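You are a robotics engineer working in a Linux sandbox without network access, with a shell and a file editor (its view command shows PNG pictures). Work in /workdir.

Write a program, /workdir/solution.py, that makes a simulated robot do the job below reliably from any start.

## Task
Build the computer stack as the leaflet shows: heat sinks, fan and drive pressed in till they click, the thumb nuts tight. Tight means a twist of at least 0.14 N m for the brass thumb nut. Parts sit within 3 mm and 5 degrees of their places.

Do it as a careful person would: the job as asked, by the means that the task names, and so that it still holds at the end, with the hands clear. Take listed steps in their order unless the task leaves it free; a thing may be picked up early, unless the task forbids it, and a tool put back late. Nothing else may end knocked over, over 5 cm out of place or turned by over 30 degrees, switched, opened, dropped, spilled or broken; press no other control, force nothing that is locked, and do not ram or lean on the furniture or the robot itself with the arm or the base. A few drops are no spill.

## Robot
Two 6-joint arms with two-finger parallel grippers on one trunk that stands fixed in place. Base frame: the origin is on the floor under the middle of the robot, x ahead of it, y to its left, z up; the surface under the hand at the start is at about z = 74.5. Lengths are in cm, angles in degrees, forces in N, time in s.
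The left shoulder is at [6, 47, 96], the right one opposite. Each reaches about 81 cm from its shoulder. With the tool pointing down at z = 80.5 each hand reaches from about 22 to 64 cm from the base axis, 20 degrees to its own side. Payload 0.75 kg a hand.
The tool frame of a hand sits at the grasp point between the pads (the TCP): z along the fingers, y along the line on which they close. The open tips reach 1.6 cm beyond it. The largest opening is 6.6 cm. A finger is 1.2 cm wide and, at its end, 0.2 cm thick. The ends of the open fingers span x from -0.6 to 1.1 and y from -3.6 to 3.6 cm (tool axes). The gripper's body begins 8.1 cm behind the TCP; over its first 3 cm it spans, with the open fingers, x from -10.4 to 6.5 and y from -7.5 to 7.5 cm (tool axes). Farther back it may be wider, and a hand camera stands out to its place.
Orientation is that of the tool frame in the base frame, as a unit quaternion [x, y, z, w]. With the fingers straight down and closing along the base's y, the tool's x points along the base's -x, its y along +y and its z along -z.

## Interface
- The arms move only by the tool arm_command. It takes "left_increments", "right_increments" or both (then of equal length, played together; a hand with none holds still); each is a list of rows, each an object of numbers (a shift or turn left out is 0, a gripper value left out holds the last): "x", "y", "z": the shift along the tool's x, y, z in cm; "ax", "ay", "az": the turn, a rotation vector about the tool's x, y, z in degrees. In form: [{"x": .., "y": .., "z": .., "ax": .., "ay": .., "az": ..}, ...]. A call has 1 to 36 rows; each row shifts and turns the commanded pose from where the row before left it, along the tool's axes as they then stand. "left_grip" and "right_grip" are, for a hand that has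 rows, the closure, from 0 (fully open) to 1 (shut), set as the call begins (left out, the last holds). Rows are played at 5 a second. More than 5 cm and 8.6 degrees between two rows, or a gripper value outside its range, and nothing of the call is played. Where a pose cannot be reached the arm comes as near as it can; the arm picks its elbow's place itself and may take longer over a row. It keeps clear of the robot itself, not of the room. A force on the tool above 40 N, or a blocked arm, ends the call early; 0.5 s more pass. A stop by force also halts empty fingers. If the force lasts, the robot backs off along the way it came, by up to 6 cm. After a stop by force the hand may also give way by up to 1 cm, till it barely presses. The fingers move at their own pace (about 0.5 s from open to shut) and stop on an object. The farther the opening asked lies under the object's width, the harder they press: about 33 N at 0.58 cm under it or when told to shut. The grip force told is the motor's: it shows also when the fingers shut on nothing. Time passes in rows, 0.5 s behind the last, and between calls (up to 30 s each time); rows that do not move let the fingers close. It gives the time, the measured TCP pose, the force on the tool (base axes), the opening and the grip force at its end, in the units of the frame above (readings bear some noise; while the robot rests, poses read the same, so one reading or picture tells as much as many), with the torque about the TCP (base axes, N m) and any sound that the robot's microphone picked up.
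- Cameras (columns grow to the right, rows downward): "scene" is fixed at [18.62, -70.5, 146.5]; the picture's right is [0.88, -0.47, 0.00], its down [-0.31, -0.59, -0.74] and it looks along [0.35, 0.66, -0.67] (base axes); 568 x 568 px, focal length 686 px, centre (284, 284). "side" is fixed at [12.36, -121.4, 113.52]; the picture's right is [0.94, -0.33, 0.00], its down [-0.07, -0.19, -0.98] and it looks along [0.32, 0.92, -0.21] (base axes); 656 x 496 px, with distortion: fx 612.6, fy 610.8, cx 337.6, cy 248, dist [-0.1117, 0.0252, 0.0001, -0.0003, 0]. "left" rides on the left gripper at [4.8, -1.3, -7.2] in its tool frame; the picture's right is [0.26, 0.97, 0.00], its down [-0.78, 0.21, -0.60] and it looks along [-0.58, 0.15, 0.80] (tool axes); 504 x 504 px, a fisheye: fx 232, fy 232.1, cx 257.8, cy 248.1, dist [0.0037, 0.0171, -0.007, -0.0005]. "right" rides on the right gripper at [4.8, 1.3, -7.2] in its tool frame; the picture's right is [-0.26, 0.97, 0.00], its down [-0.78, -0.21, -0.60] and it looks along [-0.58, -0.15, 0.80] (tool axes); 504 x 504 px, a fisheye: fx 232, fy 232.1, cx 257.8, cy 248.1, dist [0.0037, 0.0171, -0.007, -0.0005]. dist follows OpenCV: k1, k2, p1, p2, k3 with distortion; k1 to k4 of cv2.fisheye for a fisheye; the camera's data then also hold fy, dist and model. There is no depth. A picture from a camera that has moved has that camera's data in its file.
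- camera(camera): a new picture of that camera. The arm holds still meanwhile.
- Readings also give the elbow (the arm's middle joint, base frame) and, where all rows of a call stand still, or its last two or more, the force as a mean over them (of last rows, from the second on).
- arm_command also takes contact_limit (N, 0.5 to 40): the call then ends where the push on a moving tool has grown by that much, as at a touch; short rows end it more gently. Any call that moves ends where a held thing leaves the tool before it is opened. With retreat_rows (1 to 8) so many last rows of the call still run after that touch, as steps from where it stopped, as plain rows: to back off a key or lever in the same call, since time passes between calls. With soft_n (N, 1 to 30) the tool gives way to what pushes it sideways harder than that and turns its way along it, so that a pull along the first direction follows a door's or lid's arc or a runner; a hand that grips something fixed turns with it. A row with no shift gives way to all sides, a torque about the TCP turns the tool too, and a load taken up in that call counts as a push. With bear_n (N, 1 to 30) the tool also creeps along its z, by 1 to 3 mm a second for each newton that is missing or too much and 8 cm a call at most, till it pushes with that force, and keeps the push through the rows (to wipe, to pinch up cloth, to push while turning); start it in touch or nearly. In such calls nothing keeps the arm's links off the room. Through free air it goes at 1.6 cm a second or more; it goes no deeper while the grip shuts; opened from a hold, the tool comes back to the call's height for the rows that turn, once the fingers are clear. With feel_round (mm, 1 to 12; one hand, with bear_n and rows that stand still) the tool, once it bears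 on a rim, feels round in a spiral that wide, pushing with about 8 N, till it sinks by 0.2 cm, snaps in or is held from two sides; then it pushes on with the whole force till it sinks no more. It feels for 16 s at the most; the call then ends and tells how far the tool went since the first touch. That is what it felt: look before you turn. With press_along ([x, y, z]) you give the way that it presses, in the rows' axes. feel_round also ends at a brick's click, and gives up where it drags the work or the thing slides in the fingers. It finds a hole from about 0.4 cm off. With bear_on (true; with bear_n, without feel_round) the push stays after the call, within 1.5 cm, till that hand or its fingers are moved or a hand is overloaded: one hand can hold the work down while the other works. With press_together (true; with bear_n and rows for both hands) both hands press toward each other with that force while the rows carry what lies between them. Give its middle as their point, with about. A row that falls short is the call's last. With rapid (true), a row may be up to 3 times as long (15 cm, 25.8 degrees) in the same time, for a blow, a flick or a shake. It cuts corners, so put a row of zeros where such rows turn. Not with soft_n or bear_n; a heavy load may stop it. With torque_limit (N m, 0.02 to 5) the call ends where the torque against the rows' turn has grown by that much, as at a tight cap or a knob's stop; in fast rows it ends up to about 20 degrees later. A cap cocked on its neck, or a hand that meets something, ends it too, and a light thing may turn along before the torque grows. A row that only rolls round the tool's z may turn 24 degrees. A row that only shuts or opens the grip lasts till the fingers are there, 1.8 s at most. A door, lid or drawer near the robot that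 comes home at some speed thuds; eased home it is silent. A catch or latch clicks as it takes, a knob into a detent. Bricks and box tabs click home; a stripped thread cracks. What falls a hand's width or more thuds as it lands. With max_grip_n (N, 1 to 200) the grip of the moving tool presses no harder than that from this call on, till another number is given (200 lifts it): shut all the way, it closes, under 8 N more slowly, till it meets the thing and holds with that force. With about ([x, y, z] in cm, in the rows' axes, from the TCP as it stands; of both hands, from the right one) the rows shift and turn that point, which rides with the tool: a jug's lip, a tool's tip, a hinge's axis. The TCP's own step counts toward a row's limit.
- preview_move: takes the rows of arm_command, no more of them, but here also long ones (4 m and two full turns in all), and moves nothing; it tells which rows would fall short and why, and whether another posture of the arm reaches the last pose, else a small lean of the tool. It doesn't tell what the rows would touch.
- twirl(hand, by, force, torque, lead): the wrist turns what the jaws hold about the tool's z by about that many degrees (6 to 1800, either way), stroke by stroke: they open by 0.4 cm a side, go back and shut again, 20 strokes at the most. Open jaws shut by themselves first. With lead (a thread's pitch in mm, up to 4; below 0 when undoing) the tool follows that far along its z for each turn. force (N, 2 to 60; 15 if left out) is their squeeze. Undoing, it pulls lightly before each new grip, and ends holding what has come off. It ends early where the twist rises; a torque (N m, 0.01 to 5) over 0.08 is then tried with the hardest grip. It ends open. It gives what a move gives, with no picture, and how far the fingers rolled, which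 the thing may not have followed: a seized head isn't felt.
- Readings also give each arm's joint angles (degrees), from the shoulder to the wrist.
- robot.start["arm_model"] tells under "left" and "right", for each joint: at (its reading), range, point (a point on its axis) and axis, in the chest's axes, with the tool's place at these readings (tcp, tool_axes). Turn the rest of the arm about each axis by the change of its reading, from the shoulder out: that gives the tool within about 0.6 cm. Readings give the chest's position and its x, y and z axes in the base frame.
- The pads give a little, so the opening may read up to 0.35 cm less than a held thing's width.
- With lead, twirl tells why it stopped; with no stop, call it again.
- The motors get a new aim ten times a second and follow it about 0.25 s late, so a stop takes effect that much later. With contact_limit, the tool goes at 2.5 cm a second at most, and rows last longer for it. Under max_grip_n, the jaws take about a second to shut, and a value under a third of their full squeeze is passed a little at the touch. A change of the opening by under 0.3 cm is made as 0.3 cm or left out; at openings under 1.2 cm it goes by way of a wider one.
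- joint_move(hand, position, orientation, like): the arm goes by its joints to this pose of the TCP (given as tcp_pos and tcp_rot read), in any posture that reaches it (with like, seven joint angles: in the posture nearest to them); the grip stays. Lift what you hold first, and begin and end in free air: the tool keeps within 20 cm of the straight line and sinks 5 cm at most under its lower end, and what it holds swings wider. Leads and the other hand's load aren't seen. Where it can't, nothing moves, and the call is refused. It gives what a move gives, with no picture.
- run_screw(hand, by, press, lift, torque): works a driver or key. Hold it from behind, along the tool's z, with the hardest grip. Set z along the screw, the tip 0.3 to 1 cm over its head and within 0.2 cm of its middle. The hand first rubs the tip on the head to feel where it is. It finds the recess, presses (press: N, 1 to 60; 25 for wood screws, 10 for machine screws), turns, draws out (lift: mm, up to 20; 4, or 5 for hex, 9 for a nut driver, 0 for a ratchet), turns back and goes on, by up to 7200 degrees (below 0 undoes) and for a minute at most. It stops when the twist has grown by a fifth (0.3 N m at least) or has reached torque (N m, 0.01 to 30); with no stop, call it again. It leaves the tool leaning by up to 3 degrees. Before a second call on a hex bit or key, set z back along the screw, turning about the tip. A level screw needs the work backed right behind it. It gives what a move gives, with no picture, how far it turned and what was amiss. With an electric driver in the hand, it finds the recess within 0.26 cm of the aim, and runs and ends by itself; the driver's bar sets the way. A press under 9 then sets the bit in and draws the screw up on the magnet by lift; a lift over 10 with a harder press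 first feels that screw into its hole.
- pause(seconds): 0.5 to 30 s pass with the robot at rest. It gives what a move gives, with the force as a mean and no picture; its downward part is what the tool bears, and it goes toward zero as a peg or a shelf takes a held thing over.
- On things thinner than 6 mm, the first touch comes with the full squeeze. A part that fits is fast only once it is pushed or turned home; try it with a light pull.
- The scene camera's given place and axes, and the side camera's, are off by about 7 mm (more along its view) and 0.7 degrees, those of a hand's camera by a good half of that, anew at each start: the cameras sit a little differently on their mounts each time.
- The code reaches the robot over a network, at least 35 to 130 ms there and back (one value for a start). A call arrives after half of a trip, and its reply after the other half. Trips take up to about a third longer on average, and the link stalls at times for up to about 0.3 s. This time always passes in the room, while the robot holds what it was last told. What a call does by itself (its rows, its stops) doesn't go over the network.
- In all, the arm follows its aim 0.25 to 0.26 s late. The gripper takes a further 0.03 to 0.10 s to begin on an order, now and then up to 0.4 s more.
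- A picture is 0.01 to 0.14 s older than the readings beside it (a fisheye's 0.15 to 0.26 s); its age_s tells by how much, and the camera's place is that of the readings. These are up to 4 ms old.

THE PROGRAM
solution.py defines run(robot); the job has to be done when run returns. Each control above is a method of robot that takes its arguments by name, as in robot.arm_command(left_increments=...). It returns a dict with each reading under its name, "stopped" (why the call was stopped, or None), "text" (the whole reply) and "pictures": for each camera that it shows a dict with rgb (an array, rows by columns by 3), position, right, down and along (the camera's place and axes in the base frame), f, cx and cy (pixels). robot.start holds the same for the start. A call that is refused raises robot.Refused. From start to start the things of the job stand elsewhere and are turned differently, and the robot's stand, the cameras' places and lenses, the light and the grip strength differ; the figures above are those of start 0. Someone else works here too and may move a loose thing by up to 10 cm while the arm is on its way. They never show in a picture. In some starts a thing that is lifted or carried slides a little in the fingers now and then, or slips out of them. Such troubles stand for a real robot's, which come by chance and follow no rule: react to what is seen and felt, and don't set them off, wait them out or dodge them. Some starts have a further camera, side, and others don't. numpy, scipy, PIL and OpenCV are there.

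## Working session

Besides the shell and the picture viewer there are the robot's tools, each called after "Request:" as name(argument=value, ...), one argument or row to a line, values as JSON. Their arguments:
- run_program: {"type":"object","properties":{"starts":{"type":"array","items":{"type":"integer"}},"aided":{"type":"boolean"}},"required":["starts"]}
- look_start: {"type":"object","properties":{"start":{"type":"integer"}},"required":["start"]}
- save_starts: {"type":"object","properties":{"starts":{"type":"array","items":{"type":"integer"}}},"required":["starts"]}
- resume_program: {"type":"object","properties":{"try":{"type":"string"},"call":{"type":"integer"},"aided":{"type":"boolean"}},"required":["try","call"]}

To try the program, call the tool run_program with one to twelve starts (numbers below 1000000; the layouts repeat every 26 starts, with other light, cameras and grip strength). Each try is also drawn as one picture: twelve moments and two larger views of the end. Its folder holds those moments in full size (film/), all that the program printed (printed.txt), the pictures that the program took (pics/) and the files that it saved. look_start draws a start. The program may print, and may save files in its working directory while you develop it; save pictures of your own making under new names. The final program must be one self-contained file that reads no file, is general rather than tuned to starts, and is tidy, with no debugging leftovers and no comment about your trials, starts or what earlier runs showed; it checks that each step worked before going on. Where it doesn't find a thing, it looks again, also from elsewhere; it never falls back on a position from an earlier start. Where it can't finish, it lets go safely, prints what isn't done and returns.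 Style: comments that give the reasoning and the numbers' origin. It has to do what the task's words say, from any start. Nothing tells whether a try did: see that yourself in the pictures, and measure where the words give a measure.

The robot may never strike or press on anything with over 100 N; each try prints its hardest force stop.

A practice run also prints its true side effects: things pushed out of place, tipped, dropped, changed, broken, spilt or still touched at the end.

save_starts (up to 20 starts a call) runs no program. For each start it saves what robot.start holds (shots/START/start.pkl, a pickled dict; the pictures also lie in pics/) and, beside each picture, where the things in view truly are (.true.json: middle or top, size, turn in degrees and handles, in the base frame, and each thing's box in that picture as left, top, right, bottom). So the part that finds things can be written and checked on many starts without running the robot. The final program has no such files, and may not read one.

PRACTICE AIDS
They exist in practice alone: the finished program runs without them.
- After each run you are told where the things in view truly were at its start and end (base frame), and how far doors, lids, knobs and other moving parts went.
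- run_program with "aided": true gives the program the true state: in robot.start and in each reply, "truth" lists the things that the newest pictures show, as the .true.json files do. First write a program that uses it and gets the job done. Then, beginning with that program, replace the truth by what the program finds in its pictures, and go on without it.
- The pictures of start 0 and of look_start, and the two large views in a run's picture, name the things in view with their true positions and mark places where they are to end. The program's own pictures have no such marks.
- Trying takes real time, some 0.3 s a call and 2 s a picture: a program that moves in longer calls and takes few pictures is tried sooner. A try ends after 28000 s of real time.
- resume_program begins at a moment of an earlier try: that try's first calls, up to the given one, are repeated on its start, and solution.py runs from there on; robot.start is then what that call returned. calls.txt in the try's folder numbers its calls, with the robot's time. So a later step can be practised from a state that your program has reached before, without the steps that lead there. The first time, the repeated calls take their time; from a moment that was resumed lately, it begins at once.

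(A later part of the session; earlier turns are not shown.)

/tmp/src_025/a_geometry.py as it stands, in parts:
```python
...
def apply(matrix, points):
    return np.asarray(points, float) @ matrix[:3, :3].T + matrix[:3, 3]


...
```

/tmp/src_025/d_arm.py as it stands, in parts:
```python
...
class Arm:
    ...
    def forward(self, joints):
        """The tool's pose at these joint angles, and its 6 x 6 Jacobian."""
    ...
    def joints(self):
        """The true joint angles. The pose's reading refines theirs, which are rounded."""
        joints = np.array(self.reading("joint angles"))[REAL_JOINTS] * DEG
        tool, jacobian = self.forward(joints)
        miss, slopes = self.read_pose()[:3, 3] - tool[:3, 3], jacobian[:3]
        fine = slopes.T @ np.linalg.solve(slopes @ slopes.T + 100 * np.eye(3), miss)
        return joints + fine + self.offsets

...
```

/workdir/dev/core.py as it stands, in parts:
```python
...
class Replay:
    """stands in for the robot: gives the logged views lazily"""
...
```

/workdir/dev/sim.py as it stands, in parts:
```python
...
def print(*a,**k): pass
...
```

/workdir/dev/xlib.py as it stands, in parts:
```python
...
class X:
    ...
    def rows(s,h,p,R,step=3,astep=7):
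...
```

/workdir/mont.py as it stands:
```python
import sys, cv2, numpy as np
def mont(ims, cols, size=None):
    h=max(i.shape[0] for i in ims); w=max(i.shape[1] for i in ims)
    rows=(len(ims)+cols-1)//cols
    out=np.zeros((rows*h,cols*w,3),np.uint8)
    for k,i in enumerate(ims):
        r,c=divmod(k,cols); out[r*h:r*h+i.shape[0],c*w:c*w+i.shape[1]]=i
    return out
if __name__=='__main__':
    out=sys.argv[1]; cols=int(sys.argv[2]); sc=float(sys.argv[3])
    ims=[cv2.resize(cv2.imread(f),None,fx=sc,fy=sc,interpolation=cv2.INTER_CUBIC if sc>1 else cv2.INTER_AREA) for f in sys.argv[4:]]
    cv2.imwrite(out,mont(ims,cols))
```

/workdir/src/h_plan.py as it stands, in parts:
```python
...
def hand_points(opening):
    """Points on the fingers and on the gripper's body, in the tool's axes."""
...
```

View /workdir/start0/pics/000_side.png

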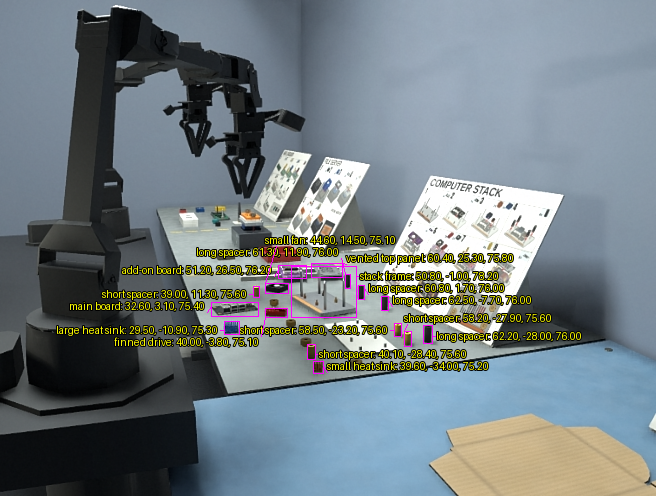

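```bash
cd /workdir && cat > /tmp/a.py <<'EOF'
exec(open('/workdir/dev/core.py').read())
np.set_printoptions(precision=1,suppress=True,linewidth=200)
def load(f):
    out=[]
    with open(f,'rb') as h:
        while True:
            try: out.append(pickle.load(h))
            except EOFError: return out
r=Replay('021_start44'); rows=[]
P=hand_points(2.0)
for f in sorted(glob.glob('runs/02[017]_*/joints.pkl')):
    if '021_start45' in f: continue
    for n,hand,want,got,d,J,bias,push,learn,done in load(f):
        if push or not done: continue
        T=r.arms[hand].forward(got)[0]
        if T[0,3]>40 or T[2,3]>92: continue
        p=apply(T,P); gap=np.hypot(np.maximum(p[:,0]-19,0),np.maximum(p[:,2]-83.3,0)); i=gap.argmin()
        rows.append((gap[i],f[5:16],n,hand,p[i],P[i],T[:3,3],T[:3,2]*10,np.degrees(want-got)[[1,2,4]]))
rows.sort(key=lambda r:r[0]); seen=set()
for r in rows:
    k=(r[1],r[2]//6)
    if k not in seen and len(seen)<28: print('%.1f'%r[0],*r[1:])
    seen.add(k)
print()
for r in rows:
    if (r[1]=='027_start49' and 920<r[2]<925) or (r[1]=='027_start46' and 176<r[2]<186): print('%.1f'%r[0],*r[1:])
EOF
python /tmp/a.py
```

```text
0.0 021_start39 114 right [18.9 16.9 81.6] [ 6.5  7.5 -8.1] [31.5 15.7 80.2] [ 5.9  3.5 -7.3] [ 0.1  0.1 -0.3]
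0.0 021_start39 121 right [18.3 15.4 80.8] [ 6.5  6.  -8.1] [30.2 15.3 79.4] [ 6.   3.4 -7.3] [-0.4 -0.2 -0.2]
0.0 021_start40 35 left [17.1 14.8 82.5] [-10.4   7.5  -8.1] [27.5 25.5 80. ] [ 0.   5.6 -8.3] [-0.3 -0.3  0.3]
0.0 021_start40 37 left [17.1 15.2 83.3] [-10.4   6.   -8.1] [27.5 24.7 79.8] [-0.   5.6 -8.3] [-0.3  0.  -0.1]
0.0 021_start40 258 right [18.4 -0.9 83.3] [ 5.   7.5 -8.1] [27.8  5.  78.3] [ 1.2  4.3 -8.9] [ 0.1 -0.1 -0.1]
0.0 021_start46 183 right [17.3 -5.1 82.4] [ 5.  -7.5 -8.1] [29.  -3.2 79.9] [ 5.9 -3.5 -7.3] [-0.4  0.3  0.1]
0.0 021_start46 186 right [18.3 -5.7 80.6] [ 3.4 -7.5 -8.1] [29.1 -3.2 77.1] [ 6.  -3.4 -7.2] [-0.1  0.1  0.1]
0.0 021_start46 607 right [18.9 -3.6 82.8] [ 3.4 -7.5 -8.1] [29.3 -3.2 77.8] [ 3.8 -3.7 -8.5] [-0.1  0.2  0.2]
0.0 027_start46 178 right [18.4 -5.  83. ] [ 6.5 -7.5 -8.1] [28.8  2.4 81.6] [ 6.8 -0.  -7.3] [ 1.7 -0.1 -1.1]
0.0 027_start46 180 right [18.4 -5.  83. ] [ 6.5 -7.5 -8.1] [28.7  2.4 81.6] [ 6.9 -0.1 -7.3] [ 1.7 -0.  -1.2]
0.0 027_start47 952 right [18.4  5.1 83.1] [  6.5  -7.5 -12. ] [30.8 -1.6 76.5] [ 2.6 -4.7 -8.4] [-0.   0.1 -0.2]
0.0 027_start49 919 right [17.6  5.2 82.6] [ 6.5 -7.5 -8.1] [25.  -4.7 79.4] [-0.  -5.5 -8.3] [-0.8  0.1  0.1]
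0.0 027_start49 924 right [17.4  2.6 82.9] [ 3.4 -7.5 -8.1] [24.9 -4.8 78.1] [-0.  -5.6 -8.3] [ 0.   0.  -1.6]
0.0 027_start53 218 right [15.2 -3.1 82.9] [-10.4  -7.5  -8.1] [29.  -3.8 76.8] [ 1.5  0.9 -9.8] [ 0.1  0.1 -0. ]
0.0 027_start53 375 right [17.4 -4.9 83.2] [ 5.  -7.5 -8.1] [29.2 -3.2 81. ] [ 6.1 -3.6 -7. ] [-0.4  0.3  0.2]
0.0 027_start53 383 right [17.2 -4.9 83.2] [ 5.  -7.5 -8.1] [29.  -3.2 81.1] [ 6.2 -3.7 -7. ] [-0.3  0.3 -0.1]
0.0 027_start53 384 right [18.1 -5.4 81.2] [ 3.4 -7.5 -8.1] [29.  -3.1 78.1] [ 6.2 -3.6 -7. ] [-0.3  0.1  0.4]
0.0 027_start57 541 right [17.9 -2.4 81.6] [ 5.  -7.5 -8.1] [29.  -0.2 77.2] [ 4.5 -2.7 -8.5] [-0.1 -0.2  0.4]
0.0 027_start57 582 right [18.  -5.3 82.6] [ 5.  -7.5 -8.1] [28.8 -0.4 79.9] [ 6.6 -1.8 -7.3] [-0.3 -0.2  0.7]
0.0 027_start57 589 right [18.  -5.3 82.8] [ 5.  -7.5 -8.1] [28.8 -0.4 80.2] [ 6.6 -1.8 -7.3] [-0.1 -0.3  0.2]
0.3 027_start57 538 right [18.4  0.8 83.6] [ 6.5 -4.5 -8.1] [29.1 -0.3 80.1] [ 4.5 -2.7 -8.5] [-0.2 -0.3  0.5]
0.3 027_start47 955 right [19.3  3.2 83.1] [ 6.5 -7.5 -8.1] [30.7 -1.7 79.7] [ 2.6 -4.8 -8.4] [-0.6  0.5 -0.5]
0.4 027_start39 110 right [17.5 12.9 83.7] [  6.5   7.5 -16. ] [35.  14.3 76.9] [ 6.1  3.5 -7.1] [ 0.   0.2 -0.1]
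0.5 027_start58 1046 left [19.5  0.6 83.4] [  6.5   7.5 -16. ] [30.8 14.  76.4] [ 1.7  6.8 -7.2] [ 0.2 -0.2 -0.1]
0.7 021_start40 219 right [19.7 -4.5 83.3] [ 6.5  7.5 -8.1] [29.3  2.3 78.1] [ 0.9  3.5 -9.3] [ 0.3 -0.1  0.2]
0.8 021_start46 362 right [ 19.  -13.3  84.1] [-10.4  -7.5  -8.1] [29.4 -4.  78. ] [ 0.6  1.6 -9.8] [-0.1  0.4 -0.5]
0.8 021_start46 604 right [18.1 -0.7 84.1] [ 6.5 -6.  -8.1] [29.2 -3.3 80.6] [ 3.8 -3.8 -8.5] [-0.4  0.5 -0.3]
0.9 027_start46 1110 right [19.9 -6.2 81.8] [ 6.5  7.5 -8.1] [30.8 -2.2 76.4] [ 1.7  3.  -9.4] [ 0.   0.  -0.3]

0.0 027_start46 178 right [18.4 -5.  83. ] [ 6.5 -7.5 -8.1] [28.8  2.4 81.6] [ 6.8 -0.  -7.3] [ 1.7 -0.1 -1.1]
0.0 027_start46 180 right [18.4 -5.  83. ] [ 6.5 -7.5 -8.1] [28.7  2.4 81.6] [ 6.9 -0.1 -7.3] [ 1.7 -0.  -1.2]
0.0 027_start46 181 right [18.4 -5.  83. ] [ 6.5 -7.5 -8.1] [28.7  2.4 81.6] [ 6.9 -0.1 -7.3] [ 5.4 -0.6 -3.1]
0.0 027_start46 182 right [18.5 -4.6 83.1] [ 6.5 -7.5 -8.1] [28.9  2.8 81.7] [ 6.9  0.  -7.3] [ 5.9  0.1 -3.3]
0.0 027_start49 921 right [17.5  5.3 82.6] [ 6.5 -7.5 -8.1] [25.  -4.6 79.4] [ 0.  -5.5 -8.4] [-0.7 -0.   0.5]
0.0 027_start49 922 right [17.5  2.8 82.8] [ 3.4 -7.5 -8.1] [25.  -4.5 77.9] [ 0.  -5.5 -8.4] [ 0.9 -0.2 -0.7]
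0.0 027_start49 923 right [17.5  2.9 82.7] [ 3.4 -7.5 -8.1] [25.1 -4.4 77.7] [ 0.1 -5.4 -8.4] [ 1.6 -0.4 -0.8]
0.0 027_start49 924 right [17.4  2.6 82.9] [ 3.4 -7.5 -8.1] [24.9 -4.8 78.1] [-0.  -5.6 -8.3] [ 0.   0.  -1.6]
3.7 027_start46 183 right [18.6 10.2 87. ] [ 6.5  7.5 -8.1] [28.8  2.7 85.7] [ 6.9 -0.1 -7.3] [ 3.8  1.3 -4.3]
```

```bash
cd /workdir && wc -l src/* && cat src/j_job.py
```

```text
   102 src/a_geometry.py
   383 src/b_picture.py
   194 src/c_models.py
   248 src/d_arm.py
     7 src/doc.txt
   154 src/e_map.py
   234 src/f_finder.py
   268 src/g_scene.py
   333 src/h_plan.py
   272 src/i_hands.py
   341 src/j_job.py
  2536 total
# ---------------------------------------------------------------------------
# The job
# ---------------------------------------------------------------------------

CLEAR = TABLE + OVER_POSTS + TIP + 0.7   # a height of the TCP with the fingers over the stack
ROLL_RANGE = 160                         # degrees either way, 15 short of the last joint's stops
TIGHT = 0.14 + 0.04                      # N m: the task's twist and the wrist's friction
NUT_OPENING = 2.9                        # leaves 0.5 cm on either side of a nut


class Job(Hands):
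    """Builds the stack step by step."""

    def __init__(self, robot):
        super().__init__(robot)
        self.snaps_before, self.nut_is_down = 0, False

    def prepare(self):
        """Brings the frame within upright reach, where it shuts no far part off."""
        scene = self.scene
        for _ in range(20):
            frame = self.find(FRAME)
            grasps = {thing: best_grasp(scene, thing) for thing in scene.all_of(*SMALL_PARTS)}
            lanes = NOWHERE.copy()
            for thing, grasp in grasps.items():
                freed = not grasp and best_grasp(scene, thing, but=[frame])
                if freed:
                    lanes |= lane(freed)
            pull, gaps = None, distances(lanes)
            if out_of_reach(frame.pose, self.builder) > 0 or in_lanes(frame.pose, gaps + 0.7):
                pull = plan_pull(scene, frame, gaps)
            stack = finished_stack(pull.end if pull else frame.pose)
            first = (pull.parts if pull else []) + [
                thing for thing, grasp in grasps.items()
                if grasp and not best_grasp(scene, thing, but=[frame], also=[stack])]
            NOTE("prepare", pull and (pull.way, pull.cost), [part.kind.name for part in first], lanes.any(), out_of_reach(frame.pose, self.builder))  #DEV
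            if first:
                self.relay(first[0], lanes | (distances(pull.swept if pull else NOWHERE) < 1))
            elif pull:
                self.pull(frame, pull)
            else:
                return

    def pull(self, frame, pull):
        """Pulls the frame by a post, 9 cm at the most, and looks where it has got to."""
        arm, scene, grasp = self.builder, self.scene, pull.grasp
        self.take_turn(arm)
        hold = inverse(frame.pose) @ grasp.tool
        self.travel(arm, at_height(grasp.tool, CLEAR), grasp.opening)
        self.confirm_frame(self.look(arm), frame)
        tool = frame.pose @ hold
        self.go(arm, at_height(tool, TABLE + POST_TOP + TIP + 0.5), step=1.0, learn=0.6)
        self.go(arm, tool, step=1.5, learn=0)
        arm.grip(0)
        before = arm.tool
        if arm.opening > 0.15:
            arm.move(shift(*pull.way * min(1, 9 / length(pull.way))) @ tool, step=0.7, learn=0)
        gone = arm.tool[:3, 3] - before[:3, 3]
        self.release(arm, grasp.opening, CLEAR - tool[2, 3])
        frame.pose = pulled(frame.pose, apply(hold, (PAD_X, 0, TIP))[:2], gone * (1, 1, 0))
        scene.map.loosen(frame, spread([0.8, 0.8, 0], [0, 0, 7]))
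        expected = frame.pose  #DEV
        self.confirm_frame(self.look_at(frame.middle), frame)
        NOTE("pulled", gone, to_twist(inverse(expected) @ frame.pose))  #DEV

    def confirm_frame(self, view, frame):
        if not self.scene.confirm(view, frame):
            raise Trouble("the frame isn't where it was")

    def touched(self, frame):
        """The frame stands loose, so each touch may have shifted it a little."""
        self.scene.map.loosen(frame, spread([0.12, 0.12, 0], [0, 0, 0.8]))

    def fetch(self, kind, place):
        """Gets a part into the building hand, by way of the table where need be."""
        for _ in range(4):
            arm = self.pick(self.find(kind), place=place)
            if arm is self.builder and arm.load.sits_well:
                return
            self.set_down(arm)
        raise Trouble(f"the {kind.name} couldn't be taken upright")

    def sight(self, frame, seat):
        """Looks at the frame and the held part, and returns the tool's pose with that seated."""
        arm, view = self.builder, self.look(self.builder)
        self.scene.update(view, reach=24)
        if frame.misses or frame not in self.scene.map.things:
            raise Trouble("the frame isn't where it was")
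        if not (arm.load.inspect(view) and arm.load.sits_well):
            raise Trouble(f"the {arm.load.kind.name} has slid in the fingers")
        return frame.pose @ seat @ inverse(arm.load.pose)

    def insert(self, frame, place, entry):
        """Lowers the held part into its place, and returns the tool's pose there."""
        arm, kind = self.builder, self.builder.load.kind
        option = best_seat(arm, arm.load, frame, place, Obstacles(self.scene))
        if option is None:
            raise Trouble(f"the {kind.name} can't be brought to its place as it is held")
        NOTE("seat", kind.name, option.cost)  #DEV
        above, depth = shift(z=OVER_POSTS - place[2]), entry - place[2]
        lookout = above @ option.tool
        if kind in BOARDS:
            # A board hides what is under it, so the frame is looked at from beside it.
            lookout = min((shift(*side * lookout[:3, 1] * (1, 1, 0)) @ lookout
                           for side in (-11, 11)), key=lambda where: length(arm.wrist(where)))
        self.travel(arm, lookout)
        tool = self.sight(frame, option.seat)
        if kind is NUT:
            # It goes on with the wrist wound back, so that the first stroke is a long one.
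            spin = pose(about_z(ROLL_RANGE - arm.posture(tool)[5] / DEG))
            option.seat = option.seat @ spin
            tool = frame.pose @ option.seat @ inverse(arm.load.pose)
        if kind in BOARDS or entry < POST_TOP:
            self.go(arm, above @ tool, step=2.5)
        for attempt in range(7):
            if attempt or kind not in SPACERS:
                self.go(arm, shift(z=depth + 1.0) @ tool, step=1.5, learn=0.3 * (not attempt))
                tool = self.sight(frame, option.seat)
            # After two misses the aim circles round, in case the pictures mislead.
            aim = shift(*about_z(137 * attempt) @ (0.03 * attempt * (attempt > 1), 0, 0)) @ tool
            self.settle(arm, shift(z=depth + 0.25) @ aim, 0.07)
            if self.lower(aim, depth):
                return aim
            self.touched(frame)
        self.go(arm, shift(z=depth + 1.0) @ tool, step=1.5, learn=0)
        raise Trouble(f"the {kind.name} doesn't go into its place")

    def lower(self, tool, depth):
        """Goes down in stages, as long as the part follows. Returns whether it is down."""
        arm = self.builder
        # The tool ends up to 0.15 cm from its aim; a part that sits on a post's tip or on a
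        # rim holds it at least 0.35 cm higher. A nut stops at the start of the thread.
        stages = [(depth - 0.9, 0.28), (depth - 1.6, 0.5), (0.05, 0.5)] if depth > 2 else [
            (0, 0.5 if arm.load.kind in (NUT, PANEL) else 0.3)]
        for height, allowed in stages:
            self.go(arm, shift(z=height) @ tool, step=0.35 if height > depth - 1 else 0.9,
                    push=5 * (not height), learn=0)
            NOTE("gap", arm.load.kind.name, arm.tool[2, 3] - tool[2, 3] - height, allowed)  #DEV
            if arm.tool[2, 3] - tool[2, 3] > height + allowed:
                return False
        return True

    def put_in(self, index):
        """Fetches a step's part and leaves it in its place. A nut is given its first turn."""
        arm, (kind, place, entry) = self.builder, STEPS[index]
        self.fetch(kind, place)
        frame = self.find(FRAME)
        self.take_turn(arm)
        self.snaps_before, self.nut_is_down = self.link.snaps, False
        self.insert(frame, place, entry)
        self.touched(frame)
        self.scene.set_built(index + 1)
        if kind is NUT:
            arm.load = None
            self.stroke()
        self.release(arm, max(arm.opening + 1.0, NUT_OPENING * (kind is NUT)),
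                     CLEAR - arm.tool[2, 3])
        arm.grip(FULL_OPENING)

    def check_seat(self, index):
        """Looks whether a step's part sits in its place. If not, it is sought again."""
        kind, place, _ = STEPS[index]
        frame = self.find(FRAME)
        for yaw in (None, 0, 120, -120):
            if yaw is None:
                view = self.look(self.builder)
                if not self.scene.confirm(view, frame):
                    continue
            else:
                view = self.look_at(frame.middle, yaw)
                self.confirm_frame(view, frame)
            in_camera, others = inverse(view.camera) @ frame.pose, frame_model()
            for other, at, _ in STEPS[:index]:
                others.include(other.model, *at, weight=0)
            fit = Fit(view.picture, kind.model, in_camera @ shift(*place), spread(0.15, 1.5),
                      [(others, in_camera)]).search()
            NOTE("check", kind.name, fit)  #DEV
            if fit.support > 0.35:
                return
        self.scene.set_built(index)
        self.hints[kind] = frame.middle
        raise Trouble(f"the {kind.name} isn't in its place")

    def press_home(self, index):
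        """Presses on a part's top with the fingers' ends, ever harder, until it snaps."""
        arm, (kind, place, _), frame = self.builder, STEPS[index], self.find(FRAME)
        option = best_option(presses(arm, frame, kind, place), Obstacles(self.scene), 200)
        if option is None:
            raise Trouble(f"the {kind.name} can't be reached to press it")
        self.take_turn(arm)
        self.travel(arm, at_height(option.tool, CLEAR), option.opening)
        self.go(arm, shift(z=0.6) @ option.tool, step=1.5, learn=0.6)
        self.go(arm, shift(z=-0.2) @ option.tool, step=0.3, learn=0)
        # A snap takes up to 30 N. The reading holds 3 N of friction, and 40 N stop the arm.
        for push in range(6, 70, 5):
            done = arm.move(shift(z=-0.4) @ option.tool, step=0.3, push=push, learn=0)
            NOTE("gap", "press", arm.tool[:3, 3] - option.tool[:3, 3], push, arm.reading("force"))  #DEV
            if self.link.snaps > self.snaps_before or arm.reading("force")[2] > 34 or not done:
                break
        self.go(arm, at_height(option.tool, CLEAR), step=1.5, learn=0)
        self.touched(frame)
        if self.link.snaps == self.snaps_before:
            raise Trouble(f"the {kind.name} didn't click")

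    def take_nut(self, nut, offset):
        """Winds the wrist back and shuts the fingers on a nut that is on its post.

        The nut comes to lie offset cm from the wrist's axis. Returns where it is.
        """
        arm = self.builder
        arm.move(arm.tool, learn=0)
        arm.roll(arm.reading("joint angles")[-1] - ROLL_RANGE, 23, opening=NUT_OPENING)
        view = self.look(arm)
        fit = Fit(view.picture, NUT.model, inverse(view.camera) @ shift(*nut),
                  spread([0.2, 0.2, 0.07], 0.5)).search()
        NOTE("check", "nut", fit)  #DEV
        if fit.support < 0.33:
            raise Trouble("the thumb nut isn't between the fingers")
        nut = np.r_[(view.camera @ fit.pose)[:2, 3], nut[2]]
        # The fingers' ends stay midway between the panel and the nut's top.
        rotation = tool_rotation(heading(arm.tool[:3, 0]) + 180)
        tool = pose(rotation, nut + (0.55 + TIP) * UP - offset * rotation[:, 0])
        for _ in range(4):
            if length((arm.tool - tool)[:3, 3] * (1, 1, 0.7)) < 0.11:
                break
            arm.move(tool, step=0.7, learn=0.3)
        NOTE("centred", nut, apply(inverse(arm.tool), nut))  #DEV
        arm.grip(0)
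        self.check_nut_held()
        return nut

    def check_nut_held(self):
        if self.builder.opening < NUT.size[0] - 0.4:
            raise Trouble("the thumb nut slipped out of the fingers")

    def stroke(self):
        """Turns the nut as far as the wrist goes. Returns whether it ran freely all the way."""
        arm = self.builder
        done = arm.roll(arm.reading("joint angles")[-1] + ROLL_RANGE, 20, feed=0.1,
                        torque_limit=0.1)
        NOTE("gap", "roll", arm.tool[:3, 3], arm.reading("joint angles")[-1], arm.reading("wrist_torque")[2], arm.opening)  #DEV
        return done

    def wrench(self):
        """Turns on by 40 degrees about the pads' middle. Returns the highest twist read."""
        arm, twists = self.builder, []
        for _ in range(4):
            arm.roll(10, 5, pivot=PAD_X)
            self.check_nut_held()
            twists.append(arm.reading("wrist_torque")[2])
        NOTE("gap", "wrench", np.array(twists), arm.tool[:3, 3], arm.opening)  #DEV
        return max(twists)

    def turn_home(self, nut):
        """Runs a nut down in long strokes, and tightens it in short ones.

        The fingers slip on the knurl at 0.15 to 0.3 N m, by the grip's strength, so they can't
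        strip the thread. Each new hold winds it a little tighter, whereas a longer slip would
        roll the nut out of them.
        """
        twists = []
        for strokes in range(20):
            if not self.nut_is_down:
                # Each stroke takes the nut 0.45 mm down the 3 mm of thread.
                rest = max(0.25 - 0.045 * strokes, 0) * UP
                nut = self.take_nut(nut + rest, 0.06) - rest
                self.nut_is_down, twists = not self.stroke(), []
                self.check_nut_held()
                continue
            nut = self.take_nut(nut, PAD_X)
            twists.append(self.wrench())
            if np.count_nonzero(np.array(twists) > TIGHT) >= 4:
                return
            self.nut_is_down = len(twists) < 2 or max(twists[-2:]) > TIGHT - 0.06
        raise Trouble("the thumb nut doesn't get tight")

    def screw_down(self, index):
        arm, frame = self.builder, self.find(FRAME)
        nut = apply(frame.pose, STEPS[index][1])
        self.take_turn(arm)
        wound = arm.posture(pose(DOWN, nut + (0.55 + TIP) * UP))
        wound[5] = ROLL_RANGE * DEG
        tool = arm.forward(wound)[0]
        self.travel(arm, at_height(tool, CLEAR), NUT_OPENING)
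        self.go(arm, shift(z=1.2) @ tool, step=1.0, learn=0.6)
        try:
            self.turn_home(nut)
        finally:
            self.release(arm, NUT_OPENING, CLEAR - arm.tool[2, 3])
            self.scene.map.loosen(frame, NUDGE)
            arm.synchronise()
            arm.grip(FULL_OPENING)

    def do_step(self, index):
        kind = STEPS[index][0]
        if self.scene.built == index:
            if not index or out_of_reach(self.find(FRAME).pose, self.builder) > 1.0:
                self.prepare()
            self.put_in(index)
        self.check_seat(index)
        if kind in SNAPPING and self.link.snaps == self.snaps_before:
            self.press_home(index)
        if kind is NUT:
            self.screw_down(index)
            self.check_seat(index)

    def empty_hands(self):
        for arm in self.arms:
            if arm.load:
                self.set_down(arm)

    def attempt(self, name, action, *arguments):
        """Tries an action with empty hands, six times at the most. Returns whether it worked."""
        for _ in range(6):
            try:
                self.empty_hands()
                action(*arguments)
                return True
            except Trouble as trouble:
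                print(f"{name}: {trouble}")
                NOTE("trouble", str(trouble))  #DEV
        return False

    def build(self, done=0):
        ready = self.attempt("waking", self.wake) and self.attempt("looking round", self.survey)
        self.carry_on(ready, done)  #DEV
    def carry_on(self, ready, done):  #DEV
        while ready and done < len(STEPS):
            NOTE("step", self, done)  #DEV
            ready = self.attempt(STEPS[done][0].name, self.do_step, done)
            done += ready
        NOTE("step", self, done)  #DEV
        NOTE("audit", self, done)  #DEV
        for arm in self.arms:
            self.attempt("parking", self.park, arm)
        if done < len(STEPS):
            print("not done:", ", ".join(kind.name for kind, _, _ in STEPS[done:]))


def run(robot):
    Job(robot).build()
```

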